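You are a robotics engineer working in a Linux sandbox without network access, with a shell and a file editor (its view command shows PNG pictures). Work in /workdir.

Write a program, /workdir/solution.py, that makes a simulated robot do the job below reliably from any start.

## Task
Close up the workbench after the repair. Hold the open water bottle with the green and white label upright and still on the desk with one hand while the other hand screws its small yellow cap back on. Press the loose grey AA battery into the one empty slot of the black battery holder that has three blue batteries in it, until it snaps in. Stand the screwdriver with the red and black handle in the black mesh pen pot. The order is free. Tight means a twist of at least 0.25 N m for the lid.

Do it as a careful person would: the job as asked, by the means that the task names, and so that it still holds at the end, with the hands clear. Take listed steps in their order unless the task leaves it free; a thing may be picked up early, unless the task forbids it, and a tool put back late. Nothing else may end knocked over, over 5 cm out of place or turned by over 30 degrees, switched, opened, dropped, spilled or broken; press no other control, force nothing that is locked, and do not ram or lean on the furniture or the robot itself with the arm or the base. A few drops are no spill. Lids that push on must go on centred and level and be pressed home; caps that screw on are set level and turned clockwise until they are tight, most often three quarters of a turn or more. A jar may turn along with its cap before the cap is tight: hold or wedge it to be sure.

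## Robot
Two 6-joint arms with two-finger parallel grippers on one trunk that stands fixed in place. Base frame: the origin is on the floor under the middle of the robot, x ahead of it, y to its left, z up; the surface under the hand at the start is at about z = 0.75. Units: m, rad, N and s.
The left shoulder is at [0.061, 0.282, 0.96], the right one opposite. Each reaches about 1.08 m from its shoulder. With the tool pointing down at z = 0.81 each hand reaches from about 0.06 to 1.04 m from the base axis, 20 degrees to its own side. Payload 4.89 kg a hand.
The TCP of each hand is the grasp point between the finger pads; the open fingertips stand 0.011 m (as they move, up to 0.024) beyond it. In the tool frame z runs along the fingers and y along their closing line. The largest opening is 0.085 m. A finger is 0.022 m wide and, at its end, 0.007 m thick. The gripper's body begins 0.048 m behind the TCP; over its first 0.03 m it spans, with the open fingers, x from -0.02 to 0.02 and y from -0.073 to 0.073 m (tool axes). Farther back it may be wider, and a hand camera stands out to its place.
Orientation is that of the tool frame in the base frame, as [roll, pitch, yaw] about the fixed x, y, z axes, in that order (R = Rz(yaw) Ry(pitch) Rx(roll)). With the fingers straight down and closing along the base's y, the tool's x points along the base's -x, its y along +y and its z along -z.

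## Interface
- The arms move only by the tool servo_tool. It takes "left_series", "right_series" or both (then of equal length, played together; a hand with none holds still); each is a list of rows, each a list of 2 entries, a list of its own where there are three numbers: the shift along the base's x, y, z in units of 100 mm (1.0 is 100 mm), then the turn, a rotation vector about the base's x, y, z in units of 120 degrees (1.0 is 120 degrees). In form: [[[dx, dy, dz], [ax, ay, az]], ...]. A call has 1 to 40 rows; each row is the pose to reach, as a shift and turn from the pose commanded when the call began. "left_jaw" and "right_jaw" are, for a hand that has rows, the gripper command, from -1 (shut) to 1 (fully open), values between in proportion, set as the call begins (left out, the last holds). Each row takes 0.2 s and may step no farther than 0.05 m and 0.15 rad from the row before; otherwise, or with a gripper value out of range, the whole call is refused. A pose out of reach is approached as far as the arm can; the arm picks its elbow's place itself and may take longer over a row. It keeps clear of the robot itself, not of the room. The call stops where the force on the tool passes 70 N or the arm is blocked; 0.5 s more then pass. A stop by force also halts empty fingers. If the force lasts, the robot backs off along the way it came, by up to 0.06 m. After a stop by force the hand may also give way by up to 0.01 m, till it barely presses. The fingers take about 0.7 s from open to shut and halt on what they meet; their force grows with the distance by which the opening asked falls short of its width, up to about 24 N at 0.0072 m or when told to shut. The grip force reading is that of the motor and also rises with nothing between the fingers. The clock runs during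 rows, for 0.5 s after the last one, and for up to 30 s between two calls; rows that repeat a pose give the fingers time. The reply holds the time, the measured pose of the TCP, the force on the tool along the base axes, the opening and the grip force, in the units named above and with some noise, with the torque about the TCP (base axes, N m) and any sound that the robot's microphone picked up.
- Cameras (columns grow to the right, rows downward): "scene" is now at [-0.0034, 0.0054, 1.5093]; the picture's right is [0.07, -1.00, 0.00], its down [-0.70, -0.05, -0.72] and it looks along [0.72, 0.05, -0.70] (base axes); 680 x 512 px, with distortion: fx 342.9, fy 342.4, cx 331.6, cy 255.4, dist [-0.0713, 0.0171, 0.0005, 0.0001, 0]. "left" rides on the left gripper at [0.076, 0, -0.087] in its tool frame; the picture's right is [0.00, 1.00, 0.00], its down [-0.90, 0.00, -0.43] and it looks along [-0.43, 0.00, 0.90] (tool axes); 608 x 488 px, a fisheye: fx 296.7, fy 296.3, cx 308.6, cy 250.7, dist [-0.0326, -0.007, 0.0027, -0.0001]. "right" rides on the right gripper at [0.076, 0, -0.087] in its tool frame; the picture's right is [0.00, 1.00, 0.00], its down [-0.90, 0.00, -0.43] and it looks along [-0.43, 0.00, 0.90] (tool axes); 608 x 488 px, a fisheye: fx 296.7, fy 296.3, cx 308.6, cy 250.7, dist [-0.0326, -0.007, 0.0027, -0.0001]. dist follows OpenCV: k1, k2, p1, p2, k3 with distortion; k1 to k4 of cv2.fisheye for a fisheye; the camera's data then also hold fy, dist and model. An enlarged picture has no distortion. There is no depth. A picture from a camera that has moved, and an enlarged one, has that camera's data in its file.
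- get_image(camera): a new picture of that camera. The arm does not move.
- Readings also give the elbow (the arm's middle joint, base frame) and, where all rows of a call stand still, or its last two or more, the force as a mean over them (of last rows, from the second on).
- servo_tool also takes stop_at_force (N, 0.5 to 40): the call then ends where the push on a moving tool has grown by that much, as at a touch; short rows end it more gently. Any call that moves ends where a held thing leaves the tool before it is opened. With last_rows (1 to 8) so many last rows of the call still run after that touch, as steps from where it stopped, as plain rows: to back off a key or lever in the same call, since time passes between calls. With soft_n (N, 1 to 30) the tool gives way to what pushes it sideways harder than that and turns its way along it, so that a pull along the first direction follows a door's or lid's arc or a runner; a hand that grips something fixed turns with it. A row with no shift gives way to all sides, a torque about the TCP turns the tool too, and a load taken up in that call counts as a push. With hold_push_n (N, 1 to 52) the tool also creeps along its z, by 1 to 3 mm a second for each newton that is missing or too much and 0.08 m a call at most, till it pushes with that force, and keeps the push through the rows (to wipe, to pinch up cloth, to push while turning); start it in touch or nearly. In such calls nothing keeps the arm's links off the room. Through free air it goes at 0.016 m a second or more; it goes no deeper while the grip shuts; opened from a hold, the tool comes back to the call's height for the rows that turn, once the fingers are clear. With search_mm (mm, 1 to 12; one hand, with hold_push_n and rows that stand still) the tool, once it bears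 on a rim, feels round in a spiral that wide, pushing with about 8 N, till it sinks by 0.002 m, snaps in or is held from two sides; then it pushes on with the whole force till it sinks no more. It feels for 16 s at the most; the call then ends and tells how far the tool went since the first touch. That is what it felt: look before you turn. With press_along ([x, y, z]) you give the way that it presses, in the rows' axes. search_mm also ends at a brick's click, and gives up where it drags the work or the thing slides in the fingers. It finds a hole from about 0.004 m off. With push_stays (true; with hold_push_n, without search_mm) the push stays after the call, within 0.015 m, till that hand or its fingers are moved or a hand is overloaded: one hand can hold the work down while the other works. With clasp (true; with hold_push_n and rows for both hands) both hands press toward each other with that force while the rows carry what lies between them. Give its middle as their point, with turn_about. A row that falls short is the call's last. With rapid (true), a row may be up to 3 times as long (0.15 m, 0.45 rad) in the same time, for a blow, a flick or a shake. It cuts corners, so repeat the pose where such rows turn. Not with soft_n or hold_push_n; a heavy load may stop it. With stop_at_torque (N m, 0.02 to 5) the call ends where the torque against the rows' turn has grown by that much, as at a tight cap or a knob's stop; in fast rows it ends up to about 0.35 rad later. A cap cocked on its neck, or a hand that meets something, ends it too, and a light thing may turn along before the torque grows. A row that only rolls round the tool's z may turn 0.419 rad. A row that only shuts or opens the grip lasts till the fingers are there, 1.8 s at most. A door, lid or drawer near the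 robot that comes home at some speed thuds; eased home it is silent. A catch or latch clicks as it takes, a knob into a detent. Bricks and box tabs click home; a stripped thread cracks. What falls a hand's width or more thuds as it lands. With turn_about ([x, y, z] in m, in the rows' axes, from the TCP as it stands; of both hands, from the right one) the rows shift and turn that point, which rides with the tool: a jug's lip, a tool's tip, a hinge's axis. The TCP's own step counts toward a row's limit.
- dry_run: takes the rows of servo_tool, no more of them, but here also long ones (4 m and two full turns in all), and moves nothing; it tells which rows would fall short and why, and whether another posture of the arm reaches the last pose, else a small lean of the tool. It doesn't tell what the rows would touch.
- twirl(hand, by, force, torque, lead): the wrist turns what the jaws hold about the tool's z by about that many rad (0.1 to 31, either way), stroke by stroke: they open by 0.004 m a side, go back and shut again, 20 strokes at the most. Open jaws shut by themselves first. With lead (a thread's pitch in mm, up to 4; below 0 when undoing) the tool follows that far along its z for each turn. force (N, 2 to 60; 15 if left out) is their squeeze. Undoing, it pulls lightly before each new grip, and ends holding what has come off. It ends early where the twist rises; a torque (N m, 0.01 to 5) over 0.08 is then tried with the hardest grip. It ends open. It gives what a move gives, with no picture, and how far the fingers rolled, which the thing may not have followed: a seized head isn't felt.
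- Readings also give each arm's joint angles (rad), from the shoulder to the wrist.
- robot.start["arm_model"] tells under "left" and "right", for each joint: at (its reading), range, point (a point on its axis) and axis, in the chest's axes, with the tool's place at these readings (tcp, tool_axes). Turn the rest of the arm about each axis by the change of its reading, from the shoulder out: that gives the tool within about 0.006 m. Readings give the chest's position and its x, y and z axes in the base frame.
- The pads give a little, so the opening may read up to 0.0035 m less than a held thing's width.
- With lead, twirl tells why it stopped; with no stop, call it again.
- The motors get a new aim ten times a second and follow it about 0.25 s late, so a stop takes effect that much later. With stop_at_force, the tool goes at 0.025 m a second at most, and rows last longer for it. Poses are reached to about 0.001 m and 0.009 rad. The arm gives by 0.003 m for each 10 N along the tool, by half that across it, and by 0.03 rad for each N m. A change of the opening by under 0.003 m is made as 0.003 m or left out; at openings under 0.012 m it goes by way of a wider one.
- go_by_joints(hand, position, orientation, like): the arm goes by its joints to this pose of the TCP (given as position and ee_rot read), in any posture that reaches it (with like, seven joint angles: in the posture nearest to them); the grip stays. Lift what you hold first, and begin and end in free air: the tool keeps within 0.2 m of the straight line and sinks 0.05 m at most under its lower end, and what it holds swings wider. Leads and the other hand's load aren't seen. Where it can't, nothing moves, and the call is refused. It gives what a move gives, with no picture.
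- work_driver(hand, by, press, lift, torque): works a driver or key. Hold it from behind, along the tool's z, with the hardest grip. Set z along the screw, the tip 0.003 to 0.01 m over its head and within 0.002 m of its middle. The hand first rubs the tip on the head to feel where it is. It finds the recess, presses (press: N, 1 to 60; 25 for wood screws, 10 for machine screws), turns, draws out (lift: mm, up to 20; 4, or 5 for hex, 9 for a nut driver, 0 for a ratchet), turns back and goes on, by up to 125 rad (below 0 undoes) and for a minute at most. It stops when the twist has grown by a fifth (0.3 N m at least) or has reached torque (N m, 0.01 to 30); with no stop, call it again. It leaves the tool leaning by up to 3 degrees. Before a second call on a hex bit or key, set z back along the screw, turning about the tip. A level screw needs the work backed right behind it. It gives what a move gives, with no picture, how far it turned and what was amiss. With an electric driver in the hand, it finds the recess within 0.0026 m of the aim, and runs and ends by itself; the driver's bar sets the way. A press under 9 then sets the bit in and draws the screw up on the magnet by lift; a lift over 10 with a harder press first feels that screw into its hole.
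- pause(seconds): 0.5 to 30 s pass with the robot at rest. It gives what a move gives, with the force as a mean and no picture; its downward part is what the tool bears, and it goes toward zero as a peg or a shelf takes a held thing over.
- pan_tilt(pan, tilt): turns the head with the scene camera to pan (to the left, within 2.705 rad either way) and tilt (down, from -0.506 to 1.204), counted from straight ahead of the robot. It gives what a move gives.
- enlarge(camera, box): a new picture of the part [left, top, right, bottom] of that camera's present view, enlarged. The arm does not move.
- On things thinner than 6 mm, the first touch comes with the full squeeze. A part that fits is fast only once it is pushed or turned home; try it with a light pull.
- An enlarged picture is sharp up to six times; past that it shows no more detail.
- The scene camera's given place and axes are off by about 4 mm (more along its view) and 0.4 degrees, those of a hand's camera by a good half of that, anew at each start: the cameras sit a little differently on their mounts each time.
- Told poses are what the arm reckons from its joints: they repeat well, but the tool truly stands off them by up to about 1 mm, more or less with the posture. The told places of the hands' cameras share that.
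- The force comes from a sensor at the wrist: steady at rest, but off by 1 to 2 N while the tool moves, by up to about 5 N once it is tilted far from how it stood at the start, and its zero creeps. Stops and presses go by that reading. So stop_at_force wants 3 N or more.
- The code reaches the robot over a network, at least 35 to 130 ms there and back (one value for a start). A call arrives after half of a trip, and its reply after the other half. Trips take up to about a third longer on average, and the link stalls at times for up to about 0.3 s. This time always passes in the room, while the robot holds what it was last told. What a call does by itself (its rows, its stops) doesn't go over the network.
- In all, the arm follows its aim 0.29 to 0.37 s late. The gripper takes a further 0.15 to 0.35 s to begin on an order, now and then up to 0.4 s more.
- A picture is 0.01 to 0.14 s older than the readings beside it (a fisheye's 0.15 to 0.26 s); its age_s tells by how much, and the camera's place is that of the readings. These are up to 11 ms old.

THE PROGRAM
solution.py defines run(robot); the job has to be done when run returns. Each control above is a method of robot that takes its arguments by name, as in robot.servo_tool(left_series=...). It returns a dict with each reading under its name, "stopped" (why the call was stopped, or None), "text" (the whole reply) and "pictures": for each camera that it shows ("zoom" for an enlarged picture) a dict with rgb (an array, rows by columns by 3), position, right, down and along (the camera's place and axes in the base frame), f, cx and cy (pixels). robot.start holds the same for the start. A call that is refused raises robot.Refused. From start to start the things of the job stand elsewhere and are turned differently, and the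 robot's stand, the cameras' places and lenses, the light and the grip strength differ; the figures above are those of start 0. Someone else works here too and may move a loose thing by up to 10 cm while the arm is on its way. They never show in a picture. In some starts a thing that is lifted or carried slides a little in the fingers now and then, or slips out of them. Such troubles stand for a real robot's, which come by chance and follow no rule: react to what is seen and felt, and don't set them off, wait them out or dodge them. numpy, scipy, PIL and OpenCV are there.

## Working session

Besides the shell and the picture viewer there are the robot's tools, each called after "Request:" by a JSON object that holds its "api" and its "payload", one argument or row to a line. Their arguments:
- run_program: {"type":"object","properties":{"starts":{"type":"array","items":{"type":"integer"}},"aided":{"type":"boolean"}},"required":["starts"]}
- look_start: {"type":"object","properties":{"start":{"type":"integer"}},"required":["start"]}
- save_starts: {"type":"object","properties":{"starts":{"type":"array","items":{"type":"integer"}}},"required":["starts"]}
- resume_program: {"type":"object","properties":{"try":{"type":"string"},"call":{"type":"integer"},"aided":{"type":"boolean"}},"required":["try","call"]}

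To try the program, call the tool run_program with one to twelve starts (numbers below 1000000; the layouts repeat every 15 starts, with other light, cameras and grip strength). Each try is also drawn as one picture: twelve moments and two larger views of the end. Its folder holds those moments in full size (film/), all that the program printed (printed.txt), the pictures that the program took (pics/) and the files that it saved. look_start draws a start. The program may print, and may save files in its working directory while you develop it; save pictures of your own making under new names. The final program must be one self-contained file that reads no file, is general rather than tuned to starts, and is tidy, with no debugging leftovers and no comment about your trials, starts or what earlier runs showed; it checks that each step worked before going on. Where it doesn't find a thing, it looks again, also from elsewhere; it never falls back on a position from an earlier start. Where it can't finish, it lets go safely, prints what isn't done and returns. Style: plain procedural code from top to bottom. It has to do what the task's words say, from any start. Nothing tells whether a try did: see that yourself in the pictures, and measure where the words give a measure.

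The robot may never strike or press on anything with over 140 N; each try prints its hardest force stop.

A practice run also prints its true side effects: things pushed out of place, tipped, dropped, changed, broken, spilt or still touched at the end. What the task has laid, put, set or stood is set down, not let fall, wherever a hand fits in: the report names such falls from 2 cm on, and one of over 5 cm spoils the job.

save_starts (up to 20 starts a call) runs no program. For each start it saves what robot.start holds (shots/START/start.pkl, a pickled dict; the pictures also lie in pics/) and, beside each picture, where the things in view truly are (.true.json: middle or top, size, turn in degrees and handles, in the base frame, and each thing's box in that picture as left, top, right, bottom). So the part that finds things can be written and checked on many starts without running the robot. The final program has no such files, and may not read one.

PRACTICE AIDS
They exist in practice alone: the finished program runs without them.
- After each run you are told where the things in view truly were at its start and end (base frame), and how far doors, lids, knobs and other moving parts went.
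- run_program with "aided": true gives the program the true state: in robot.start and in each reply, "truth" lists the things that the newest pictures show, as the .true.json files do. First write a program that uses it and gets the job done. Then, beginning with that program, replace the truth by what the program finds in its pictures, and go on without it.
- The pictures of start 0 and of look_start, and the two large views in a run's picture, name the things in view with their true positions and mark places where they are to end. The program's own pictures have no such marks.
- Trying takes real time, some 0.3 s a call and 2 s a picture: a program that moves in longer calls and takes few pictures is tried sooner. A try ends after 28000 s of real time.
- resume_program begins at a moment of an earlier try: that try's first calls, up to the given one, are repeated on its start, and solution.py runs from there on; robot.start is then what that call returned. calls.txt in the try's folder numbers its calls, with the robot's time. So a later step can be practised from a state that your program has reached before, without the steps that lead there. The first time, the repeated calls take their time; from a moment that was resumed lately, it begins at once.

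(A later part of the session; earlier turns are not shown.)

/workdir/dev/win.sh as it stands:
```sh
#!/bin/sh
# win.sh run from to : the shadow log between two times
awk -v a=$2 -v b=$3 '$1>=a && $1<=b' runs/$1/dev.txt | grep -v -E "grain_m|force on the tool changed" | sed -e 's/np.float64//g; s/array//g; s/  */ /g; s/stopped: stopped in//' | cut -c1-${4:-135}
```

View /tmp/w/a.png

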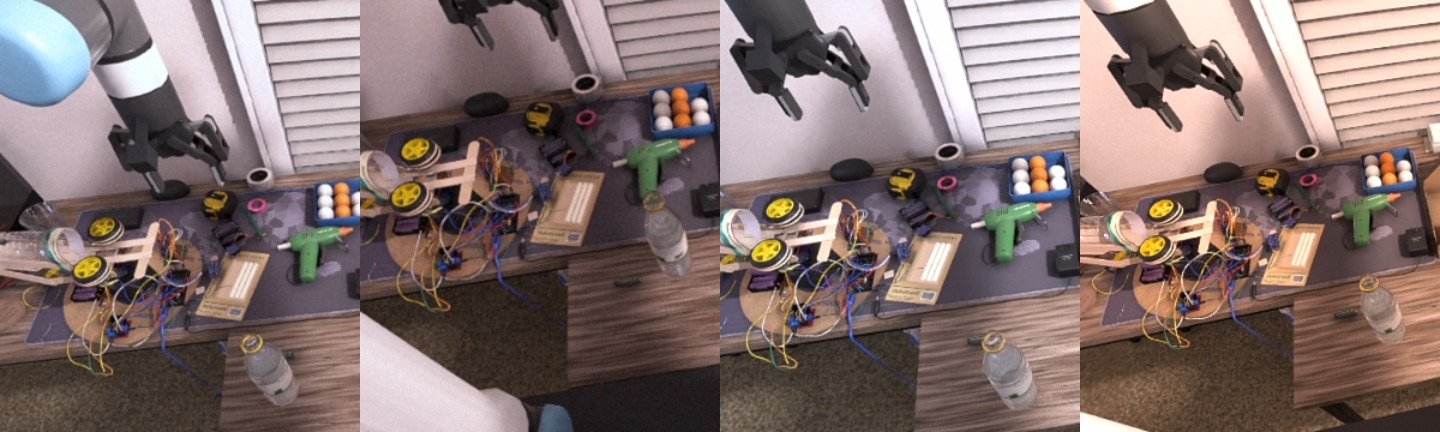

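Request:
{"api": "run_program", "payload": {
  "starts": [70,71,72,73,74,75,76,77,78,79,82,84],
  "aided": true
}}

```text
start 70: the program ran to its end; ended at 430 s after 184 calls; force stops 0; side effects: none; picture: runs/025_start70/film.png
truly, at the start (base frame, m): water bottle middle [0.456, 0.016, 0.856], turned -28.0 degrees; spare holder's second slot middle [0.822, 0.323, 0.76], turned 122.0 degrees; cross-head screwdriver middle [0.497, -0.343, 0.759], turned -119.0 degrees; pen pot middle [0.504, -0.142, 0.799], turned 4.0 degrees; target box middle [0.683, -0.17, 0.851], turned -90.0 degrees; AA battery middle [0.47, 0.18, 0.757], turned -90.0 degrees; adapter cord middle [0.555, 0.184, 0.752]; jumper wire middle [0.615, 0.441, 0.83]; jumper wire middle [0.607, 0.457, 0.833]; hot glue stick middle [0.668, 0.262, 0.763], turned -16.0 degrees; hot glue stick middle [0.671, 0.273, 0.763], turned -16.0 degrees; near flywheel middle [0.625, 0.524, 0.9], turned to -0.0 degrees (shut 0.0, open 360.0); hot glue stick middle [0.674, 0.285, 0.763], turned -16.0 degrees; opened glue stick pack middle [0.675, 0.299, 0.76], turned -106.0 degrees; lid middle [0.41, -0.06, 0.756], turned -90.0 degrees; 9 volt adapter middle [0.622, -0.005, 0.776], turned -90.0 degrees
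truly, at the end (base frame, m): water bottle middle [0.454, 0.015, 0.856], turned -30.0 degrees; spare holder's second slot middle [0.822, 0.323, 0.76], turned 122.0 degrees; cross-head screwdriver middle [0.506, -0.139, 0.816], turned 43.0 degrees; pen pot middle [0.504, -0.142, 0.799], turned 4.0 degrees; near flywheel middle [0.625, 0.524, 0.9], turned to -0.0 degrees (shut 0.0, open 360.0); launcher turret middle [0.678, 0.633, 0.974], turned to 0.0 degrees (shut 0.0, open 30.0); jumper wire middle [0.607, 0.457, 0.833]; jumper wire middle [0.615, 0.441, 0.83]; far flywheel middle [0.73, 0.525, 0.902], turned to -0.0 degrees (shut 0.0, open 360.0); jumper wire middle [0.629, 0.498, 0.81]; jumper wire middle [0.592, 0.45, 0.776]; jumper wire middle [0.584, 0.451, 0.763]; usb plug middle [0.603, 0.441, 0.767], turned -90.0 degrees; jumper wire middle [0.586, 0.481, 0.758]; jumper wire middle [0.579, 0.565, 0.766]; barrel plug middle [0.581, 0.391, 0.758], turned -178.0 degrees
truly, parts that move: near flywheel turns from 0 (shut) to 360 (open) degrees: -0 at the start, -0 to -0 on the way, -0 at the end; launcher turret turns from 0 (shut) to 30 (open) degrees: 0 at the start, 0 to 0 on the way, 0 at the end; far flywheel turns from 0 (shut) to 360 (open) degrees: -0 at the start, -0 to -0 on the way, -0 at the end; test button slides from 0 (shut) to 2 (open) mm: -0 at the start, -0 to -0 on the way, -0 at the end; tester needle turns from 0 (shut) to 84 (open) degrees: 0 at the start, 0 to 0 on the way, 0 at the end; tape measure hook slides from 0 (shut) to 58 (open) mm: -0 at the start, -0 to -0 on the way, -0 at the end; tape measure lock slides from 0 (shut) to 8 (open) mm: 0 at the start, 0 to 0 on the way, 0 at the end

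start 71: the program ran to its end; ended at 447 s after 188 calls; force stops 0; side effects: none; picture: runs/025_start71/film.png
truly, at the start (base frame, m): water bottle middle [0.441, -0.094, 0.856], turned 85.0 degrees; cross-head screwdriver middle [0.433, -0.322, 0.759], turned -45.0 degrees; pen pot middle [0.59, -0.309, 0.799], turned -33.0 degrees; AA battery middle [0.57, 0.23, 0.757], turned -90.0 degrees; test button middle [0.716, -0.335, 0.771], slid to -0.0 (shut 0.0, open 0.002)
truly, at the end (base frame, m): water bottle middle [0.439, -0.095, 0.856], turned 85.0 degrees; cross-head screwdriver middle [0.592, -0.306, 0.815], turned 84.0 degrees; pen pot middle [0.59, -0.309, 0.799], turned -33.0 degrees; near flywheel middle [0.726, 0.574, 0.9], turned to -0.0 degrees (shut 0.0, open 360.0); lid middle [0.439, -0.095, 0.96], turned 32.0 degrees; jumper wire middle [0.707, 0.507, 0.833]; jumper wire middle [0.715, 0.491, 0.83]; launcher turret middle [0.778, 0.683, 0.974], turned to 0.0 degrees (shut 0.0, open 30.0)
truly, parts that move: test button slides from 0 (shut) to 2 (open) mm: -0 at the start, -0 to -0 on the way, -0 at the end; near flywheel turns from 0 (shut) to 360 (open) degrees: -0 at the start, -0 to -0 on the way, -0 at the end; launcher turret turns from 0 (shut) to 30 (open) degrees: 0 at the start, 0 to 0 on the way, 0 at the end; tester needle turns from 0 (shut) to 84 (open) degrees: 0 at the start, 0 to 0 on the way, 0 at the end; far flywheel turns from 0 (shut) to 360 (open) degrees: -0 at the start, -0 to -0 on the way, -0 at the end; tape measure hook slides from 0 (shut) to 58 (open) mm: -0 at the start, -0 to -0 on the way, -0 at the end

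start 72: the program ran to its end; ended at 684 s after 282 calls; force stops 0; side effects: none; picture: runs/025_start72/film.png
truly, at the start (base frame, m): water bottle middle [0.615, -0.047, 0.856], turned -159.0 degrees; cross-head screwdriver middle [0.425, -0.315, 0.759], turned -76.0 degrees; pen pot middle [0.612, -0.175, 0.799], turned -97.0 degrees; AA battery middle [0.57, 0.23, 0.757], turned -90.0 degrees; adapter cord middle [0.655, 0.234, 0.752]; jumper wire middle [0.715, 0.491, 0.83]; jumper wire middle [0.707, 0.507, 0.833]; near flywheel middle [0.726, 0.574, 0.9], turned to -0.0 degrees (shut 0.0, open 360.0); barrel plug middle [0.682, 0.44, 0.758], turned -178.0 degrees; hot glue stick middle [0.768, 0.311, 0.763], turned -16.0 degrees; jumper wire middle [0.746, 0.389, 0.762]; hot glue stick middle [0.771, 0.323, 0.763], turned -16.0 degrees; hot glue stick middle [0.774, 0.335, 0.763], turned -16.0 degrees; target box middle [0.783, -0.12, 0.851], turned -90.0 degrees; test button middle [0.716, -0.335, 0.771], slid to -0.0 (shut 0.0, open 0.002); lid middle [0.51, -0.01, 0.756], turned -90.0 degrees
truly, at the end (base frame, m): water bottle middle [0.615, -0.047, 0.856], turned -156.0 degrees; cross-head screwdriver middle [0.63, -0.176, 0.816], turned 43.0 degrees; pen pot middle [0.626, -0.179, 0.799], turned -94.0 degrees; near flywheel middle [0.726, 0.574, 0.9], turned to -0.0 degrees (shut 0.0, open 360.0); jumper wire middle [0.707, 0.507, 0.833]; jumper wire middle [0.715, 0.491, 0.83]; launcher turret middle [0.778, 0.683, 0.974], turned to 0.0 degrees (shut 0.0, open 30.0)
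truly, parts that move: near flywheel turns from 0 (shut) to 360 (open) degrees: -0 at the start, -0 to -0 on the way, -0 at the end; test button slides from 0 (shut) to 2 (open) mm: -0 at the start, -0 to -0 on the way, -0 at the end; launcher turret turns from 0 (shut) to 30 (open) degrees: 0 at the start, 0 to 0 on the way, 0 at the end; tester needle turns from 0 (shut) to 84 (open) degrees: 0 at the start, 0 to 0 on the way, 0 at the end; far flywheel turns from 0 (shut) to 360 (open) degrees: -0 at the start, -0 to -0 on the way, -0 at the end; tape measure hook slides from 0 (shut) to 58 (open) mm: -0 at the start, -0 to -0 on the way, -0 at the end
394 Could not yet stand the screwdriver in the pot: the pot has moved.
532 Could not yet stand the screwdriver in the pot: the right arm was blocked.

start 73: the program ran to its end; ended at 438 s after 185 calls; force stops 0; side effects: none; picture: runs/025_start73/film.png
truly, at the start (base frame, m): water bottle middle [0.395, 0.084, 0.856], turned -179.0 degrees; spare holder's second slot middle [0.722, 0.322, 0.76], turned 122.0 degrees; cross-head screwdriver middle [0.232, -0.238, 0.759], turned 61.0 degrees; pen pot middle [0.317, -0.442, 0.799], turned -137.0 degrees; target box middle [0.583, -0.17, 0.851], turned -90.0 degrees; near flywheel middle [0.526, 0.524, 0.9], turned to -0.0 degrees (shut 0.0, open 360.0); jumper wire middle [0.515, 0.441, 0.83]; jumper wire middle [0.507, 0.457, 0.833]; test button middle [0.516, -0.385, 0.771], slid to -0.0 (shut 0.0, open 0.002); far flywheel middle [0.631, 0.524, 0.902], turned to -0.0 degrees (shut 0.0, open 360.0); battery tester middle [0.525, -0.385, 0.767], turned -90.0 degrees; hot glue stick middle [0.568, 0.261, 0.763], turned -16.0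 degrees; hot glue stick middle [0.571, 0.273, 0.763], turned -16.0 degrees; hot glue stick middle [0.574, 0.285, 0.763], turned -16.0 degrees; jumper wire middle [0.546, 0.339, 0.762]; opened glue stick pack middle [0.575, 0.299, 0.76], turned -106.0 degrees
truly, at the end (base frame, m): water bottle middle [0.396, 0.085, 0.856], turned 178.0 degrees; spare holder's second slot middle [0.722, 0.322, 0.76], turned 122.0 degrees; cross-head screwdriver middle [0.316, -0.438, 0.816], turned 96.0 degrees; pen pot middle [0.317, -0.442, 0.799], turned -137.0 degrees; near flywheel middle [0.526, 0.524, 0.9], turned to -0.0 degrees (shut 0.0, open 360.0); launcher turret middle [0.578, 0.633, 0.974], turned to 0.0 degrees (shut 0.0, open 30.0); far flywheel middle [0.631, 0.524, 0.902], turned to -0.0 degrees (shut 0.0, open 360.0); jumper wire middle [0.507, 0.457, 0.833]; jumper wire middle [0.515, 0.441, 0.83]; jumper wire middle [0.529, 0.498, 0.81]; jumper wire middle [0.492, 0.45, 0.776]; usb plug middle [0.503, 0.441, 0.767], turned -90.0 degrees; jumper wire middle [0.484, 0.451, 0.763]; test button middle [0.516, -0.385, 0.771], slid to -0.0 (shut 0.0, open 0.002); jumper wire middle [0.486, 0.481, 0.758]; rechargeable AA battery middle [0.51, -0.48, 0.761], turned 0.0 degrees
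truly, parts that move: near flywheel turns from 0 (shut) to 360 (open) degrees: -0 at the start, -0 to -0 on the way, -0 at the end; test button slides from 0 (shut) to 2 (open) mm: -0 at the start, -0 to -0 on the way, -0 at the end; far flywheel turns from 0 (shut) to 360 (open) degrees: -0 at the start, -0 to -0 on the way, -0 at the end; launcher turret turns from 0 (shut) to 30 (open) degrees: 0 at the start, 0 to 0 on the way, 0 at the end; tape measure hook slides from 0 (shut) to 58 (open) mm: -0 at the start, -0 to -0 on the way, -0 at the end; tape measure lock slides from 0 (shut) to 8 (open) mm: 0 at the start, 0 to 0 on the way, 0 at the end; tester needle turns from 0 (shut) to 84 (open) degrees: 0 at the start, 0 to 0 on the way, 0 at the end

start 74: the program ran to its end; ended at 417 s after 184 calls; force stops 0; side effects: none; picture: runs/025_start74/film.png
truly, at the start (base frame, m): water bottle middle [0.596, 0.082, 0.856], turned -32.0 degrees; cross-head screwdriver middle [0.444, -0.341, 0.759], turned 67.0 degrees; pen pot middle [0.595, -0.306, 0.799], turned -52.0 degrees; AA battery middle [0.57, 0.23, 0.757], turned -90.0 degrees; adapter cord middle [0.655, 0.234, 0.752]; lid middle [0.51, -0.01, 0.756], turned -90.0 degrees; target box middle [0.783, -0.12, 0.851], turned -90.0 degrees; test button middle [0.716, -0.335, 0.771], slid to -0.0 (shut 0.0, open 0.002); jumper wire middle [0.715, 0.491, 0.83]; 9 volt adapter middle [0.722, 0.045, 0.776], turned -90.0 degrees
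truly, at the end (base frame, m): water bottle middle [0.596, 0.081, 0.856], turned -33.0 degrees; cross-head screwdriver middle [0.599, -0.308, 0.816], turned -34.0 degrees; pen pot middle [0.595, -0.306, 0.799], turned -52.0 degrees; near flywheel middle [0.726, 0.574, 0.9], turned to -0.0 degrees (shut 0.0, open 360.0); jumper wire middle [0.707, 0.507, 0.833]; jumper wire middle [0.715, 0.491, 0.83]; launcher turret middle [0.778, 0.683, 0.974], turned to 0.0 degrees (shut 0.0, open 30.0)
truly, parts that move: test button slides from 0 (shut) to 2 (open) mm: -0 at the start, -0 to -0 on the way, -0 at the end; near flywheel turns from 0 (shut) to 360 (open) degrees: -0 at the start, -0 to -0 on the way, -0 at the end; launcher turret turns from 0 (shut) to 30 (open) degrees: 0 at the start, 0 to 0 on the way, 0 at the end; tester needle turns from 0 (shut) to 84 (open) degrees: 0 at the start, 0 to 0 on the way, 0 at the end; far flywheel turns from 0 (shut) to 360 (open) degrees: -0 at the start, -0 to -0 on the way, -0 at the end; tape measure hook slides from 0 (shut) to 58 (open) mm: -0 at the start, -0 to -0 on the way, -0 at the end

start 75: the program ran to its end; ended at 434 s after 183 calls; force stops 0; side effects: none; picture: runs/025_start75/film.png
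truly, at the start (base frame, m): water bottle middle [0.572, 0.132, 0.856], turned -77.0 degrees; cross-head screwdriver middle [0.52, -0.352, 0.759], turned 107.0 degrees; pen pot middle [0.589, -0.075, 0.799], turned -18.0 degrees; AA battery middle [0.57, 0.23, 0.757], turned -90.0 degrees; adapter cord middle [0.655, 0.234, 0.752]; jumper wire middle [0.715, 0.491, 0.83]; lid middle [0.51, -0.01, 0.756], turned -90.0 degrees; jumper wire middle [0.707, 0.507, 0.833]; near flywheel middle [0.725, 0.574, 0.9], turned to -0.0 degrees (shut 0.0, open 360.0); barrel plug middle [0.681, 0.441, 0.758], turned -178.0 degrees
truly, at the end (base frame, m): water bottle middle [0.573, 0.133, 0.856], turned -76.0 degrees; cross-head screwdriver middle [0.592, -0.074, 0.816], turned 39.0 degrees; pen pot middle [0.589, -0.075, 0.799], turned -18.0 degrees; near flywheel middle [0.725, 0.574, 0.9], turned to -0.0 degrees (shut 0.0, open 360.0); lid middle [0.573, 0.133, 0.96], turned 92.0 degrees; jumper wire middle [0.707, 0.507, 0.833]; jumper wire middle [0.715, 0.491, 0.83]; launcher turret middle [0.778, 0.683, 0.974], turned to 0.0 degrees (shut 0.0, open 30.0)
truly, parts that move: near flywheel turns from 0 (shut) to 360 (open) degrees: -0 at the start, -0 to -0 on the way, -0 at the end; launcher turret turns from 0 (shut) to 30 (open) degrees: 0 at the start, 0 to 0 on the way, 0 at the end; test button slides from 0 (shut) to 2 (open) mm: -0 at the start, -0 to -0 on the way, -0 at the end; tester needle turns from 0 (shut) to 84 (open) degrees: 0 at the start, 0 to 0 on the way, 0 at the end; far flywheel turns from 0 (shut) to 360 (open) degrees: -0 at the start, -0 to -0 on the way, -0 at the end; tape measure hook slides from 0 (shut) to 58 (open) mm: -0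 at the start, -0 to -0 on the way, -0 at the end

start 76: the program ran to its end; ended at 414 s after 184 calls; force stops 0; side effects: none; picture: runs/025_start76/film.png
truly, at the start (base frame, m): water bottle middle [0.483, -0.114, 0.856], turned -25.0 degrees; spare holder's second slot middle [0.822, 0.272, 0.76], turned 122.0 degrees; cross-head screwdriver middle [0.39, -0.416, 0.759], turned 85.0 degrees; pen pot middle [0.493, -0.257, 0.799], turned 94.0 degrees; target box middle [0.683, -0.22, 0.851], turned -90.0 degrees; adapter cord middle [0.555, 0.134, 0.752]; AA battery middle [0.47, 0.13, 0.757], turned -90.0 degrees; jumper wire middle [0.615, 0.391, 0.83]; jumper wire middle [0.607, 0.407, 0.833]; hot glue stick middle [0.668, 0.211, 0.763], turned -16.0 degrees; near flywheel middle [0.626, 0.474, 0.9], turned to -0.0 degrees (shut 0.0, open 360.0); test button middle [0.616, -0.435, 0.771], slid to -0.0 (shut 0.0, open 0.002); hot glue stick middle [0.671, 0.223, 0.763], turned -16.0 degrees; hot glue stick middle [0.674, 0.235, 0.763], turned -16.0 degrees; battery tester middle [0.625, -0.435, 0.767], turned -90.0 degrees; jumper wire middle [0.646, 0.289, 0.762]
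truly, at the end (base frame, m): water bottle middle [0.482, -0.113, 0.856], turned -20.0 degrees; spare holder's second slot middle [0.822, 0.272, 0.76], turned 122.0 degrees; cross-head screwdriver middle [0.493, -0.253, 0.815], turned 89.0 degrees; pen pot middle [0.493, -0.257, 0.799], turned 94.0 degrees; near flywheel middle [0.626, 0.474, 0.9], turned to -0.0 degrees (shut 0.0, open 360.0); launcher turret middle [0.678, 0.583, 0.974], turned to 0.0 degrees (shut 0.0, open 30.0); jumper wire middle [0.607, 0.407, 0.833]; jumper wire middle [0.615, 0.391, 0.83]; far flywheel middle [0.731, 0.474, 0.902], turned to -0.0 degrees (shut 0.0, open 360.0); jumper wire middle [0.629, 0.448, 0.81]; lid middle [0.482, -0.113, 0.96], turned 36.0 degrees; jumper wire middle [0.592, 0.4, 0.776]; jumper wire middle [0.579, 0.515, 0.766]; jumper wire middle [0.584, 0.401, 0.763]; jumper wire middle [0.523, 0.527, 0.746]; jumper wire middle [0.586, 0.431, 0.758]
truly, parts that move: near flywheel turns from 0 (shut) to 360 (open) degrees: -0 at the start, -0 to -0 on the way, -0 at the end; test button slides from 0 (shut) to 2 (open) mm: -0 at the start, -0 to -0 on the way, -0 at the end; launcher turret turns from 0 (shut) to 30 (open) degrees: 0 at the start, 0 to 0 on the way, 0 at the end; far flywheel turns from 0 (shut) to 360 (open) degrees: -0 at the start, -0 to -0 on the way, -0 at the end; tester needle turns from 0 (shut) to 84 (open) degrees: 0 at the start, 0 to 0 on the way, 0 at the end; tape measure lock slides from 0 (shut) to 8 (open) mm: 0 at the start, 0 to 0 on the way, 0 at the end; tape measure hook slides from 0 (shut) to 58 (open) mm: -0 at the start, -0 to -0 on the way, -0 at the end

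start 77: the program ran to its end; ended at 411 s after 181 calls; force stops 0; side effects: none; picture: runs/025_start77/film.png
truly, at the start (base frame, m): water bottle middle [0.578, -0.053, 0.856], turned -10.0 degrees; cross-head screwdriver middle [0.487, -0.337, 0.759], turned -113.0 degrees; pen pot middle [0.608, -0.229, 0.799], turned 9.0 degrees; AA battery middle [0.57, 0.23, 0.757], turned -90.0 degrees; test button middle [0.716, -0.335, 0.771], slid to -0.0 (shut 0.0, open 0.002); target box middle [0.783, -0.12, 0.851], turned -90.0 degrees; adapter cord middle [0.655, 0.234, 0.752]; lid middle [0.51, -0.01, 0.756], turned -90.0 degrees
truly, at the end (base frame, m): water bottle middle [0.578, -0.053, 0.856], turned -12.0 degrees; cross-head screwdriver middle [0.611, -0.225, 0.816], turned 80.0 degrees; pen pot middle [0.608, -0.229, 0.799], turned 9.0 degrees; near flywheel middle [0.726, 0.574, 0.9], turned to -0.0 degrees (shut 0.0, open 360.0); jumper wire middle [0.707, 0.507, 0.833]; jumper wire middle [0.715, 0.491, 0.83]; launcher turret middle [0.778, 0.683, 0.974], turned to 0.0 degrees (shut 0.0, open 30.0)
truly, parts that move: test button slides from 0 (shut) to 2 (open) mm: -0 at the start, -0 to -0 on the way, -0 at the end; near flywheel turns from 0 (shut) to 360 (open) degrees: -0 at the start, -0 to -0 on the way, -0 at the end; launcher turret turns from 0 (shut) to 30 (open) degrees: 0 at the start, 0 to 0 on the way, 0 at the end; tester needle turns from 0 (shut) to 84 (open) degrees: 0 at the start, 0 to 0 on the way, 0 at the end; far flywheel turns from 0 (shut) to 360 (open) degrees: -0 at the start, -0 to -0 on the way, -0 at the end; tape measure hook slides from 0 (shut) to 58 (open) mm: -0 at the start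, -0 to -0 on the way, -0 at the end

start 78: the program ran to its end; ended at 452 s after 184 calls; force stops 0; side effects: none; picture: runs/025_start78/film.png
truly, at the start (base frame, m): water bottle middle [0.456, -0.107, 0.856], turned -147.0 degrees; cross-head screwdriver middle [0.304, -0.224, 0.759], turned -113.0 degrees; pen pot middle [0.456, -0.355, 0.799], turned 117.0 degrees; target box middle [0.633, -0.12, 0.851], turned -90.0 degrees; test button middle [0.566, -0.335, 0.771], slid to -0.0 (shut 0.0, open 0.002); battery tester middle [0.575, -0.335, 0.767], turned -90.0 degrees; battery charger middle [0.72, -0.335, 0.766], turned -90.0 degrees; rechargeable AA battery middle [0.56, -0.43, 0.761], turned 0.0 degrees; rechargeable AA battery middle [0.56, -0.45, 0.761], turned 0.0 degrees
truly, at the end (base frame, m): water bottle middle [0.457, -0.107, 0.856], turned -145.0 degrees; cross-head screwdriver middle [0.455, -0.352, 0.816], turned 89.0 degrees; pen pot middle [0.456, -0.355, 0.799], turned 117.0 degrees; near flywheel middle [0.576, 0.574, 0.9], turned to -0.0 degrees (shut 0.0, open 360.0); launcher turret middle [0.628, 0.683, 0.974], turned to 0.0 degrees (shut 0.0, open 30.0); jumper wire middle [0.557, 0.507, 0.833]; jumper wire middle [0.565, 0.491, 0.83]; far flywheel middle [0.681, 0.574, 0.902], turned to -0.0 degrees (shut 0.0, open 360.0); jumper wire middle [0.579, 0.548, 0.81]; jumper wire middle [0.542, 0.5, 0.776]; usb plug middle [0.553, 0.491, 0.767], turned -90.0 degrees; lid middle [0.457, -0.107, 0.96], turned -7.0 degrees; jumper wire middle [0.534, 0.501, 0.763]; barrel plug middle [0.532, 0.44, 0.758], turned -178.0 degrees; rechargeable AA battery middle [0.56, -0.45, 0.761], turned 0.0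 degrees; AA battery middle [0.56, -0.47, 0.761], turned 0.0 degrees
truly, parts that move: test button slides from 0 (shut) to 2 (open) mm: -0 at the start, -0 to -0 on the way, -0 at the end; near flywheel turns from 0 (shut) to 360 (open) degrees: -0 at the start, -0 to -0 on the way, -0 at the end; launcher turret turns from 0 (shut) to 30 (open) degrees: 0 at the start, 0 to 0 on the way, 0 at the end; far flywheel turns from 0 (shut) to 360 (open) degrees: -0 at the start, -0 to -0 on the way, -0 at the end; tape measure hook slides from 0 (shut) to 58 (open) mm: -0 at the start, -0 to -0 on the way, -0 at the end; tape measure lock slides from 0 (shut) to 8 (open) mm: 0 at the start, 0 to 0 on the way, 0 at the end; tester needle turns from 0 (shut) to 84 (open) degrees: 0 at the start, 0 to 0 on the way, 0 at the end

start 79: the program ran to its end; ended at 428 s after 186 calls; force stops 0; side effects: none; picture: runs/025_start79/film.png
truly, at the start (base frame, m): water bottle middle [0.3, 0.112, 0.856], turned 91.0 degrees; spare holder's second slot middle [0.772, 0.322, 0.76], turned 122.0 degrees; cross-head screwdriver middle [0.289, -0.295, 0.759], turned 99.0 degrees; pen pot middle [0.396, -0.411, 0.799], turned 100.0 degrees; jumper wire middle [0.565, 0.441, 0.83]; near flywheel middle [0.576, 0.524, 0.9], turned to -0.0 degrees (shut 0.0, open 360.0); target box middle [0.633, -0.17, 0.851], turned -90.0 degrees; jumper wire middle [0.557, 0.457, 0.833]; adapter cord middle [0.505, 0.184, 0.752]; hot glue stick middle [0.618, 0.261, 0.763], turned -16.0 degrees; hot glue stick middle [0.621, 0.273, 0.763], turned -16.0 degrees; hot glue stick middle [0.624, 0.285, 0.763], turned -16.0 degrees; AA battery middle [0.42, 0.18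, 0.757], turned -90.0 degrees; far flywheel middle [0.681, 0.524, 0.902], turned to -0.0 degrees (shut 0.0, open 360.0); opened glue stick pack middle [0.625, 0.299, 0.76], turned -106.0 degrees; barrel plug middle [0.532, 0.39, 0.758], turned -178.0 degrees
truly, at the end (base frame, m): water bottle middle [0.299, 0.112, 0.856], turned 90.0 degrees; spare holder's second slot middle [0.771, 0.322, 0.76], turned 122.0 degrees; cross-head screwdriver middle [0.398, -0.43, 0.824], turned -97.0 degrees; pen pot middle [0.396, -0.411, 0.799], turned 100.0 degrees; near flywheel middle [0.576, 0.524, 0.9], turned to -0.0 degrees (shut 0.0, open 360.0); launcher turret middle [0.628, 0.633, 0.974], turned to 0.0 degrees (shut 0.0, open 30.0); jumper wire middle [0.557, 0.457, 0.833]; jumper wire middle [0.565, 0.441, 0.83]; far flywheel middle [0.681, 0.524, 0.902], turned to -0.0 degrees (shut 0.0, open 360.0); jumper wire middle [0.579, 0.498, 0.81]; jumper wire middle [0.542, 0.45, 0.776]; jumper wire middle [0.534, 0.451, 0.763]; usb plug middle [0.553, 0.441, 0.767], turned -90.0 degrees; jumper wire middle [0.536, 0.481, 0.758]; test button middle [0.566, -0.385, 0.771], slid to -0.0 (shut 0.0, open 0.002); rechargeable AA battery middle [0.56, -0.48, 0.761], turned 0.0 degrees
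truly, parts that move: near flywheel turns from 0 (shut) to 360 (open) degrees: -0 at the start, -0 to -0 on the way, -0 at the end; far flywheel turns from 0 (shut) to 360 (open) degrees: -0 at the start, -0 to -0 on the way, -0 at the end; launcher turret turns from 0 (shut) to 30 (open) degrees: 0 at the start, 0 to 0 on the way, 0 at the end; test button slides from 0 (shut) to 2 (open) mm: -0 at the start, -0 to -0 on the way, -0 at the end; tape measure hook slides from 0 (shut) to 58 (open) mm: -0 at the start, -0 to -0 on the way, -0 at the end; tape measure lock slides from 0 (shut) to 8 (open) mm: 0 at the start, 0 to 0 on the way, 0 at the end; tester needle turns from 0 (shut) to 84 (open) degrees: 0 at the start, 0 to 0 on the way, 0 at the end

start 82: the program ran to its end; ended at 512 s after 204 calls; force stops 0; side effects: none; picture: runs/025_start82/film.png
truly, at the start (base frame, m): water bottle middle [0.297, 0.179, 0.856], turned 107.0 degrees; spare holder's second slot middle [0.722, 0.322, 0.76], turned 122.0 degrees; cross-head screwdriver middle [0.28, -0.195, 0.759], turned 0.0 degrees; pen pot middle [0.369, -0.453, 0.799], turned 145.0 degrees; near flywheel middle [0.526, 0.524, 0.9], turned to -0.0 degrees (shut 0.0, open 360.0); far flywheel middle [0.631, 0.524, 0.902], turned to -0.0 degrees (shut 0.0, open 360.0); target box middle [0.583, -0.17, 0.851], turned -90.0 degrees; jumper wire middle [0.515, 0.441, 0.83]; jumper wire middle [0.507, 0.457, 0.833]; launcher turret middle [0.578, 0.633, 0.974], turned to 0.0 degrees (shut 0.0, open 30.0); hot glue stick middle [0.574, 0.285, 0.763], turned -16.0 degrees; hot glue stick middle [0.571, 0.273, 0.763], turned -16.0 degrees; hot glue stick middle [0.568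, 0.261, 0.763], turned -16.0 degrees; sensor lead middle [0.586, 0.414, 0.78]; sensor lead middle [0.584, 0.414, 0.78]; sensor lead middle [0.582, 0.414, 0.78]
truly, at the end (base frame, m): water bottle middle [0.297, 0.179, 0.856], turned 106.0 degrees; spare holder's second slot middle [0.722, 0.322, 0.76], turned 122.0 degrees; cross-head screwdriver middle [0.371, -0.449, 0.816], turned 46.0 degrees; pen pot middle [0.369, -0.453, 0.799], turned 145.0 degrees; near flywheel middle [0.526, 0.524, 0.9], turned to -0.0 degrees (shut 0.0, open 360.0); launcher turret middle [0.578, 0.633, 0.974], turned to 0.0 degrees (shut 0.0, open 30.0); far flywheel middle [0.631, 0.524, 0.902], turned to -0.0 degrees (shut 0.0, open 360.0); jumper wire middle [0.507, 0.457, 0.833]; jumper wire middle [0.515, 0.441, 0.83]; jumper wire middle [0.529, 0.498, 0.81]; lid middle [0.297, 0.179, 0.96], turned 32.0 degrees; jumper wire middle [0.492, 0.45, 0.776]; usb plug middle [0.503, 0.441, 0.767], turned -90.0 degrees; jumper wire middle [0.484, 0.451, 0.763]; test button middle [0.516, -0.385, 0.771], slid to -0.0 (shut 0.0, open 0.002); jumper wire middle [0.486, 0.481, 0.758]
truly, parts that move: near flywheel turns from 0 (shut) to 360 (open) degrees: -0 at the start, -0 to -0 on the way, -0 at the end; far flywheel turns from 0 (shut) to 360 (open) degrees: -0 at the start, -0 to -0 on the way, -0 at the end; launcher turret turns from 0 (shut) to 30 (open) degrees: 0 at the start, 0 to 0 on the way, 0 at the end; test button slides from 0 (shut) to 2 (open) mm: -0 at the start, -0 to -0 on the way, -0 at the end; tester needle turns from 0 (shut) to 84 (open) degrees: 0 at the start, 0 to 0 on the way, 0 at the end; tape measure hook slides from 0 (shut) to 58 (open) mm: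 -0 at the start, -0 to -0 on the way, -0 at the end; tape measure lock slides from 0 (shut) to 8 (open) mm: 0 at the start, 0 to 0 on the way, 0 at the end

start 84: the program ran to its end; ended at 473 s after 206 calls; force stops 0; side effects: none; picture: runs/025_start84/film.png
truly, at the start (base frame, m): water bottle middle [0.268, 0.252, 0.856], turned -155.0 degrees; spare holder's second slot middle [0.722, 0.322, 0.76], turned 122.0 degrees; cross-head screwdriver middle [0.289, -0.17, 0.759], turned 48.0 degrees; pen pot middle [0.34, -0.497, 0.799], turned 169.0 degrees; near flywheel middle [0.526, 0.524, 0.9], turned to -0.0 degrees (shut 0.0, open 360.0); target box middle [0.583, -0.17, 0.851], turned -90.0 degrees; jumper wire middle [0.515, 0.441, 0.83]; jumper wire middle [0.507, 0.457, 0.833]; far flywheel middle [0.631, 0.524, 0.902], turned to -0.0 degrees (shut 0.0, open 360.0); launcher turret middle [0.578, 0.633, 0.974], turned to 0.0 degrees (shut 0.0, open 30.0); jumper wire middle [0.529, 0.498, 0.81]; sensor lead middle [0.582, 0.414, 0.78]; sensor lead middle [0.584, 0.414, 0.78]; sensor lead middle [0.579, 0.414, 0.779]; sensor lead middle [0.586, 0.414, 0.78]; jumper wire middle [0.546, 0.339, 0.762]
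truly, at the end (base frame, m): water bottle middle [0.268, 0.252, 0.856], turned -155.0 degrees; spare holder's second slot middle [0.722, 0.322, 0.76], turned 122.0 degrees; cross-head screwdriver middle [0.343, -0.495, 0.815], turned 48.0 degrees; pen pot middle [0.34, -0.497, 0.799], turned 169.0 degrees; near flywheel middle [0.526, 0.524, 0.9], turned to -0.0 degrees (shut 0.0, open 360.0); launcher turret middle [0.578, 0.633, 0.974], turned to 0.0 degrees (shut 0.0, open 30.0); far flywheel middle [0.631, 0.524, 0.902], turned to -0.0 degrees (shut 0.0, open 360.0); jumper wire middle [0.507, 0.457, 0.833]; lid middle [0.268, 0.252, 0.96], turned 53.0 degrees; jumper wire middle [0.515, 0.441, 0.83]; jumper wire middle [0.529, 0.498, 0.81]; jumper wire middle [0.492, 0.45, 0.776]; usb plug middle [0.503, 0.441, 0.767], turned -90.0 degrees; jumper wire middle [0.484, 0.451, 0.763]; test button middle [0.516, -0.385, 0.771], slid to -0.0 (shut 0.0, open 0.002); jumper wire middle [0.486, 0.481, 0.758]
truly, parts that move: near flywheel turns from 0 (shut) to 360 (open) degrees: -0 at the start, -0 to -0 on the way, -0 at the end; far flywheel turns from 0 (shut) to 360 (open) degrees: -0 at the start, -0 to -0 on the way, -0 at the end; launcher turret turns from 0 (shut) to 30 (open) degrees: 0 at the start, 0 to 0 on the way, 0 at the end; test button slides from 0 (shut) to 2 (open) mm: -0 at the start, -0 to -0 on the way, -0 at the end; tester needle turns from 0 (shut) to 84 (open) degrees: 0 at the start, 0 to 0 on the way, 0 at the end; tape measure hook slides from 0 (shut) to 58 (open) mm: -0 at the start, -0 to -0 on the way, -0 at the end; tape measure lock slides from 0 (shut) to 8 (open) mm: 0 at the start, 0 to 0 on the way, 0 at the end
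```

```bash
cd /workdir; dev/win.sh 025_start72 335 690 190; echo; dev/win.sh 025_start79 350 430 190
```

```text
 342.5 plan_grasp ('left', 'room 0.020', ([-0.19, -0.05, -0.98]), ([-0.23, 0.97, -0. ]))
 342.5 plan_pot ('left', 'room 0.009', ([ 0.96, -0.17, -0.22]), ([-0.22, 0. , -0.98]))
 342.5 plan_grasp ('right', 'room 0.030', ([-0.15, 0.63, -0.77]), ([-0.18, 0.75, 0.64]))
 342.5 plan_pot ('right', 'room 0.030', ([ 0.66, 0.24, -0.71]), ([-0.55, -0.49, -0.68]))
 347.3 find v35 r pot reach 0.010 sure 0.25 err [-3. -2.7] 0.0
 347.3 find v35 r pot reach 0.140 sure 0.62 err [ 51.6 -14.1] 0.0
 347.3 find v35 r screwdriver reach 0.010 sure 2.03 err [-0.2 1.2] -0.7
 347.3 plan_grasp ('right', 'room 0.030', ([-0.15, 0.63, -0.77]), ([-0.18, 0.75, 0.64]))
 354.8 find v36 r screwdriver reach 0.008 sure 1.96 err [ 0.4 -1.6] -0.7
 358.1 find v37 r screwdriver reach 0.008 sure 2.09 err [ 0.2 -1.2] -0.7
 362.2 feel_towards (False, ([ 0.1, -0.1, 0.1]), 'tip', (3.4), 'held', None)
 365.6 follow v39 screwdriver slid [-0. 0. 0.] -0.1 deg roll -0 q 0.99 elev -0.1 err [-0.8 0. -1.3] tilt 0 at [0.425, -0.315, 0.784]
 373.2 find v40 r pot reach 0.008 sure 2.44 err [1.2 1.6] 0.0
 373.2 follow v41 screwdriver slid [ 0.2 0. -0.2] 0.4 deg roll -1 q 0.86 elev -40.0 err [-0.2 0. -1.2] tilt 41 at [0.634, -0.277, 1.053]
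 373.2 plan_pot ('right', 'room 0.030', ([ 0.66, 0.24, -0.71]), ([-0.55, -0.49, -0.68]))
 384.9 follow v42 screwdriver slid [-0.2 0. 0.6] 0.8 deg roll -1 q 0.92 elev -77.2 err [-1. -0.1 -1.1] tilt 84 at [0.614, -0.157, 0.948]
 387.9 find v43 l pot reach 0.008 sure 1.52 err [-0.7 1. ] 0.0
 393.8 feel_towards (True, ([ 0.4, 0.2, 16.3]), 'tip', (113.6), 'held', (75.5))
 393.8 find v44 l pot reach 0.008 sure 0.77 err [-0.4 -7.9] 0.0
 393.8 SAY Could not yet stand the screwdriver in the pot: the pot has moved.
 402.1 plan_rest ('right', 'room 0.030', ([ 0. , 0.64, -0.77]), ([0. , 0.77, 0.64]))
 418.8 feel_towards (True, ([ 0.7, 0. , 13.9]), 'tip', (2.5), 'held', (8.4))
 423.4 put_down DONE cpu 50
 433.0 TRUE MOVE screwdriver [0.612, -0.158, 0.825] seen at 394 -> [0.523, -0.231, 0.759] -90.0 0
 456.4 find v46 l capped reach 0.270 sure 1.75 err [ 3. -1.8] 0.0
 456.4 find v47 l pot reach 0.270 sure 1.72 err [0. 0.5] 0.0
 456.4 find v47 l screwdriver reach 0.270 sure 1.68 err [0. 0.2] 0.0
 456.4 find v48 r screwdriver reach 0.270 sure 1.76 err [ 2.4 -68.2] -176.6
 456.4 plan_grasp ('left', 'room 0.015', ([ 0., 0., -1.]), ([ 0.06, -1. , 0. ]))
 456.4 plan_pot ('left', 'room 0.008', ([ 0.96, -0.17, -0.22]), ([-0.22, 0. , -0.98]))
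 456.4 plan_grasp ('right', 'room 0.020', ([ 0., 0., -1.]), ([ 0.06, -1. , 0. ]))
 456.4 plan_pot ('right', 'room 0.009', ([ 0.63, 0.75, -0.22]), ([-0.15, -0.15, -0.98]))
 471.6 find v51 r capped reach 0.140 sure 0.64 err [ -3.9 -25. ] 0.0
 471.6 find v51 r pot reach 0.010 sure 2.10 err [3. 1.6] 0.0
 471.6 find v51 r screwdriver reach 0.010 sure 1.72 err [ 3.6 -66.6] -175.8
 471.6 plan_grasp ('right', 'room 0.020', ([ 0., 0., -1.]), ([ 0.07, -1. , 0. ]))
 477.8 find v52 r screwdriver reach 0.008 sure 1.31 err [ 4.6 -65.2] -176.6
 483.4 find v53 r screwdriver reach 0.008 sure 1.25 err [ 4.6 -65.2] -175.8
 489.5 feel_towards (False, ([ 0.2, -0.6, 0. ]), 'tip', (4.2), 'held', None)
 493.0 follow v55 screwdriver slid [-0.2 0. 0.5] -0.3 deg roll -0 q 0.98 elev -0.3 err [64.8 1.9 0.1] tilt 0 at [0.525, -0.231, 0.784]
 499.8 TRUE MOVE pot [0.612, -0.175, 0.799] seen at 493 -> [0.626, -0.181, 0.799] -92.0 0
 499.8 find v56 r pot reach 0.008 sure 0.89 err [2.1 5. ] 0.0
 499.8 follow v57 screwdriver slid [-0.9 0. 2.2] -1.6 deg roll -1 q 0.91 elev -1.4 err [63.8 2. 1.8] tilt 0 at [0.69, -0.279, 1.093]
 499.8 plan_pot ('right', 'room 0.005', ([ 0.63, 0.75, -0.19]), ([-0.02, -0.24, -0.97]))
 518.9 follow v58 screwdriver slid [-0.3 0. 0.9] -1.2 deg roll -1 q 0.91 elev -77.3 err [64.4 2.2 0.4] tilt 79 at [0.629, -0.148, 1.012]
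 521.9 find v59 l pot reach 0.008 sure 0.65 err [-1.4 1.1] 0.0
 521.9 find v60 l pot reach 0.010 sure 0.75 err [-2. 0.5] 0.0
 521.9 find v60 l pot reach 0.140 sure 0.75 err [-2. 0.5] 0.0
 529.6 servo_tool ['the right forearm leant on something, up to 71 N', 'hardest press of base, trunk or arm so far: 70 N', 'stops so far: 1', 'stopped in row 28 (right hand): the arm was blo
 531.7 servo_tool ['hardest press of base, trunk or arm so far: 70 N', 'stops so far: 1']
 531.7 SAY Could not yet stand the screwdriver in the pot: the right arm was blocked.
 538.0 servo_tool ['hardest press of base, trunk or arm so far: 70 N', 'stops so far: 1']
 540.5 servo_tool ['hardest press of base, trunk or arm so far: 70 N', 'stops so far: 1']
 542.1 servo_tool ['hardest press of base, trunk or arm so far: 70 N', 'stops so far: 1']
 542.1 plan_rest ('right', 'room 0.030', ([ 0.01, -0.01, -1. ]), ([ 0.71, -0.71, 0.02]))
 549.1 servo_tool ['hardest press of base, trunk or arm so far: 70 N', 'stops so far: 1']
 554.2 servo_tool ['hardest press of base, trunk or arm so far: 70 N', 'stops so far: 1']
 559.2 feel_towards (True, ([ 0.3, -0.5, 15. ]), 'tip', (2.3), 'held', (9.5))
 560.5 servo_tool ['hardest press of base, trunk or arm so far: 70 N', 'stops so far: 1']
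 562.1 servo_tool ['hardest press of base, trunk or arm so far: 70 N', 'stops so far: 1']
 564.0 servo_tool ['hardest press of base, trunk or arm so far: 70 N', 'stops so far: 1']
 564.0 put_down DONE cpu 71
 570.1 servo_tool ['hardest press of base, trunk or arm so far: 70 N', 'stops so far: 1']
 573.4 servo_tool ['hardest press of base, trunk or arm so far: 70 N', 'stops so far: 1']
 573.4 TRUE MOVE screwdriver [0.63, -0.147, 1.008] seen at 522 -> [0.478, -0.152, 0.759] -49.0 0
 576.2 servo_tool ['hardest press of base, trunk or arm so far: 70 N', 'stops so far: 1']
 578.9 servo_tool ['hardest press of base, trunk or arm so far: 70 N', 'stops so far: 1']
 584.9 servo_tool ['hardest press of base, trunk or arm so far: 70 N', 'stops so far: 1']
 587.2 servo_tool ['hardest press of base, trunk or arm so far: 70 N', 'stops so far: 1']
 590.2 servo_tool ['hardest press of base, trunk or arm so far: 70 N', 'stops so far: 1']
 593.2 servo_tool ['hardest press of base, trunk or arm so far: 70 N', 'stops so far: 1']
 597.0 servo_tool ['hardest press of base, trunk or arm so far: 70 N', 'stops so far: 1']
 597.0 find v62 l capped reach 0.270 sure 1.75 err [ 2.2 -1.4] 0.0
 597.0 find v62 l screwdriver reach 0.270 sure 1.04 err [ 1.2 -0.4] 0.7
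 597.0 find v63 l pot reach 0.270 sure 1.59 err [0.4 1.5] 0.0
 597.0 find v63 l screwdriver reach 0.270 sure 1.20 err [1.4 1.8] 3.1
 597.0 find v65 r pot reach 0.270 sure 2.26 err [1.9 2.3] 0.0
 597.0 find v65 r screwdriver reach 0.270 sure 2.32 err [ 0. -0.4] -0.2
 597.0 plan_grasp ('left', 'room 0.020', ([ 0., 0., -1.]), ([-0.65, 0.76, 0. ]))
 597.0 plan_pot ('left', 'room 0.001', ([ 0.96, -0.17, -0.22]), ([-0.22, 0. , -0.98]))
 597.0 plan_grasp ('right', 'room 0.020', ([ 0., 0., -1.]), ([-0.65, 0.76, 0. ]))
 597.0 plan_pot ('right', 'room 0.001', ([ 0.96, 0.17, -0.22]), ([-0.22, 0. , -0.98]))
 611.8 servo_tool ['hardest press of base, trunk or arm so far: 70 N', 'stops so far: 1']
 615.6 servo_tool ['hardest press of base, trunk or arm so far: 70 N', 'stops so far: 1']
 615.6 find v67 r capped reach 0.140 sure 0.75 err [-16. -9.6] 0.0
 615.6 find v67 r pot reach 0.010 sure 1.09 err [4. 1.7] 0.0
 615.6 find v67 r screwdriver reach 0.010 sure 1.59 err [1.6 0.8] 1.5
 615.6 plan_grasp ('right', 'room 0.021', ([ 0., 0., -1.]), ([-0.68, 0.74, 0. ]))
 620.9 servo_tool ['hardest press of base, trunk or arm so far: 70 N', 'stops so far: 1']
 620.9 find v68 r screwdriver reach 0.008 sure 1.18 err [ 2.2 -0.8] 0.7
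 624.1 servo_tool ['hardest press of base, trunk or arm so far: 70 N', 'stops so far: 1']
 624.1 find v69 r screwdriver reach 0.008 sure 2.04 err [ 3. -2.8] -0.2
 626.6 servo_tool ['hardest press of base, trunk or arm so far: 70 N', 'stops so far: 1']
 628.2 servo_tool ['hardest press of base, trunk or arm so far: 70 N', 'stops so far: 1']
 628.2 feel_towards (False, ([-0.2, 0.1, -0.5]), 'tip', (3.6), 'held', None)
 629.9 servo_tool ['hardest press of base, trunk or arm so far: 70 N', 'stops so far: 1']
 631.7 servo_tool ['hardest press of base, trunk or arm so far: 70 N', 'stops so far: 1']
 631.7 follow v71 screwdriver slid [ 0.1 0. -0.3] 0.2 deg roll -0 q 0.99 elev 0.2 err [-4.5 0.4 -1.1] tilt 0 at [0.478, -0.152, 0.784]
 638.7 servo_tool ['hardest press of base, trunk or arm so far: 70 N', 'stops so far: 1']
 638.7 find v72 r pot reach 0.008 sure 2.33 err [1. 1.7] 0.0
 638.7 follow v73 screwdriver slid [ 0.1 0. -0. ] 0.1 deg roll -1 q 0.81 elev -0.5 err [-3.5 -0. -1. ] tilt 1 at [0.637, -0.281, 1.092]
 638.7 plan_pot ('right', 'room 0.001', ([ 0.85, 0.49, -0.22]), ([-0.16, -0.16, -0.97]))
 646.0 servo_tool ['hardest press of base, trunk or arm so far: 70 N', 'stops so far: 1']
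 651.5 servo_tool ['hardest press of base, trunk or arm so far: 70 N', 'stops so far: 1']
 651.5 follow v74 screwdriver slid [-0. 0. -0.] -0.1 deg roll 0 q 0.92 elev -77.6 err [-4.7 -0. -1. ] tilt 78 at [0.638, -0.167, 0.945]
 654.5 servo_tool ['hardest press of base, trunk or arm so far: 70 N', 'stops so far: 1']
 655.6 servo_tool ['hardest press of base, trunk or arm so far: 70 N', 'stops so far: 1']
 656.7 servo_tool ['hardest press of base, trunk or arm so far: 70 N', 'stops so far: 1']
 656.7 find v75 l pot reach 0.008 sure 1.78 err [1. 2.1] 0.0
 662.7 feel_towards (True, ([ 0.1, 0.1, 20. ]), 'tip', (114.5), 'held', (79.2))
 662.7 find v76 l pot reach 0.008 sure 0.50 err [-0.5 2.1] 0.0
 662.7 find v77 l pot reach 0.010 sure 0.51 err [-0.5 2.1] 0.0
 662.7 find v77 l pot reach 0.140 sure 0.51 err [-0.5 2.1] 0.0
 664.5 servo_tool ['hardest press of base, trunk or arm so far: 70 N', 'stops so far: 1']
 666.2 servo_tool ['hardest press of base, trunk or arm so far: 70 N', 'stops so far: 1']
 668.1 servo_tool ['hardest press of base, trunk or arm so far: 70 N', 'stops so far: 1']
 668.1 TRUE MOVE screwdriver [0.638, -0.166, 0.825] seen at 663 -> [0.63, -0.176, 0.816] 43.0 58
 668.1 red_over_pot True
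 668.1 stand_screwdriver DONE cpu 96
 673.4 servo_tool ['hardest press of base, trunk or arm so far: 70 N', 'stops so far: 1']
 676.3 servo_tool ['hardest press of base, trunk or arm so far: 70 N', 'stops so far: 1']
 682.6 servo_tool ['hardest press of base, trunk or arm so far: 70 N', 'stops so far: 1']
 683.5 servo_tool ['hardest press of base, trunk or arm so far: 70 N', 'stops so far: 1']

 351.6 plan_grasp ('left', 'room 0.030', ([ 0.04, -0.26, -0.97]), ([ 0.14, -0.96, 0.26]))
 351.6 plan_pot ('left', 'room 0.030', ([ 0.32, -0.83, -0.45]), ([-0.09, 0.45, -0.89]))
 351.6 plan_grasp ('right', 'room 0.029', ([ 0.06, -0.42, -0.91]), ([-0.13, 0.9 , -0.42]))
 351.6 plan_pot ('right', 'room 0.030', ([-0.24, 0.77, -0.59]), ([-0.28, 0.53, 0.8 ]))
 356.5 find v35 r pot reach 0.010 sure 2.20 err [-1.4 1.6] 0.0
 356.5 find v35 r screwdriver reach 0.010 sure 2.27 err [0.2 3.4] -0.7
 356.5 plan_grasp ('right', 'room 0.025', ([ 0.07, -0.49, -0.87]), ([ 0.13, -0.86, 0.5 ]))
 364.1 find v36 r screwdriver reach 0.008 sure 1.76 err [-0.4 3. ] -0.7
 368.4 find v37 r screwdriver reach 0.008 sure 1.91 err [-0.6 2.6] -0.7
 372.4 feel_towards (False, ([ 0.1, 0.3, -0.1]), 'tip', (3.5), 'held', None)
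 375.8 follow v39 screwdriver slid [-1.4 0. 2.1] -2.6 deg roll 6 q 0.94 elev -2.6 err [-1.9 -0.5 -2. ] tilt 7 at [0.289, -0.295, 0.781]
 383.8 find v40 r pot reach 0.008 sure 2.18 err [0.7 2.4] 0.0
 383.8 follow v41 screwdriver slid [-1.1 0. 3.6] -4.9 deg roll 35 q 0.45 elev -34.8 err [-0.9 -1.3 -2.6] tilt 46 at [0.411, -0.304, 1.057]
 383.8 plan_pot ('right', 'room 0.030', ([ 0.27, -0.63, -0.73]), ([-0.19, 0.7 , -0.68]))
 397.3 follow v42 screwdriver slid [-1.3 0. 6.5] -4.7 deg roll 33 q 0.43 elev -77.5 err [ 0. 0.1 -2. ] tilt 82 at [0.398, -0.428, 0.946]
 400.1 find v43 l pot reach 0.008 sure 1.58 err [2.2 1.5] 0.0
 406.0 feel_towards (True, ([ 0.3, 0.1, 17.8]), 'tip', (118.6), 'held', (77.1))
 406.0 find v44 l pot reach 0.008 sure 1.35 err [2.8 1.8] 0.0
 411.2 red_over_pot True
 411.2 stand_screwdriver DONE cpu 47
```

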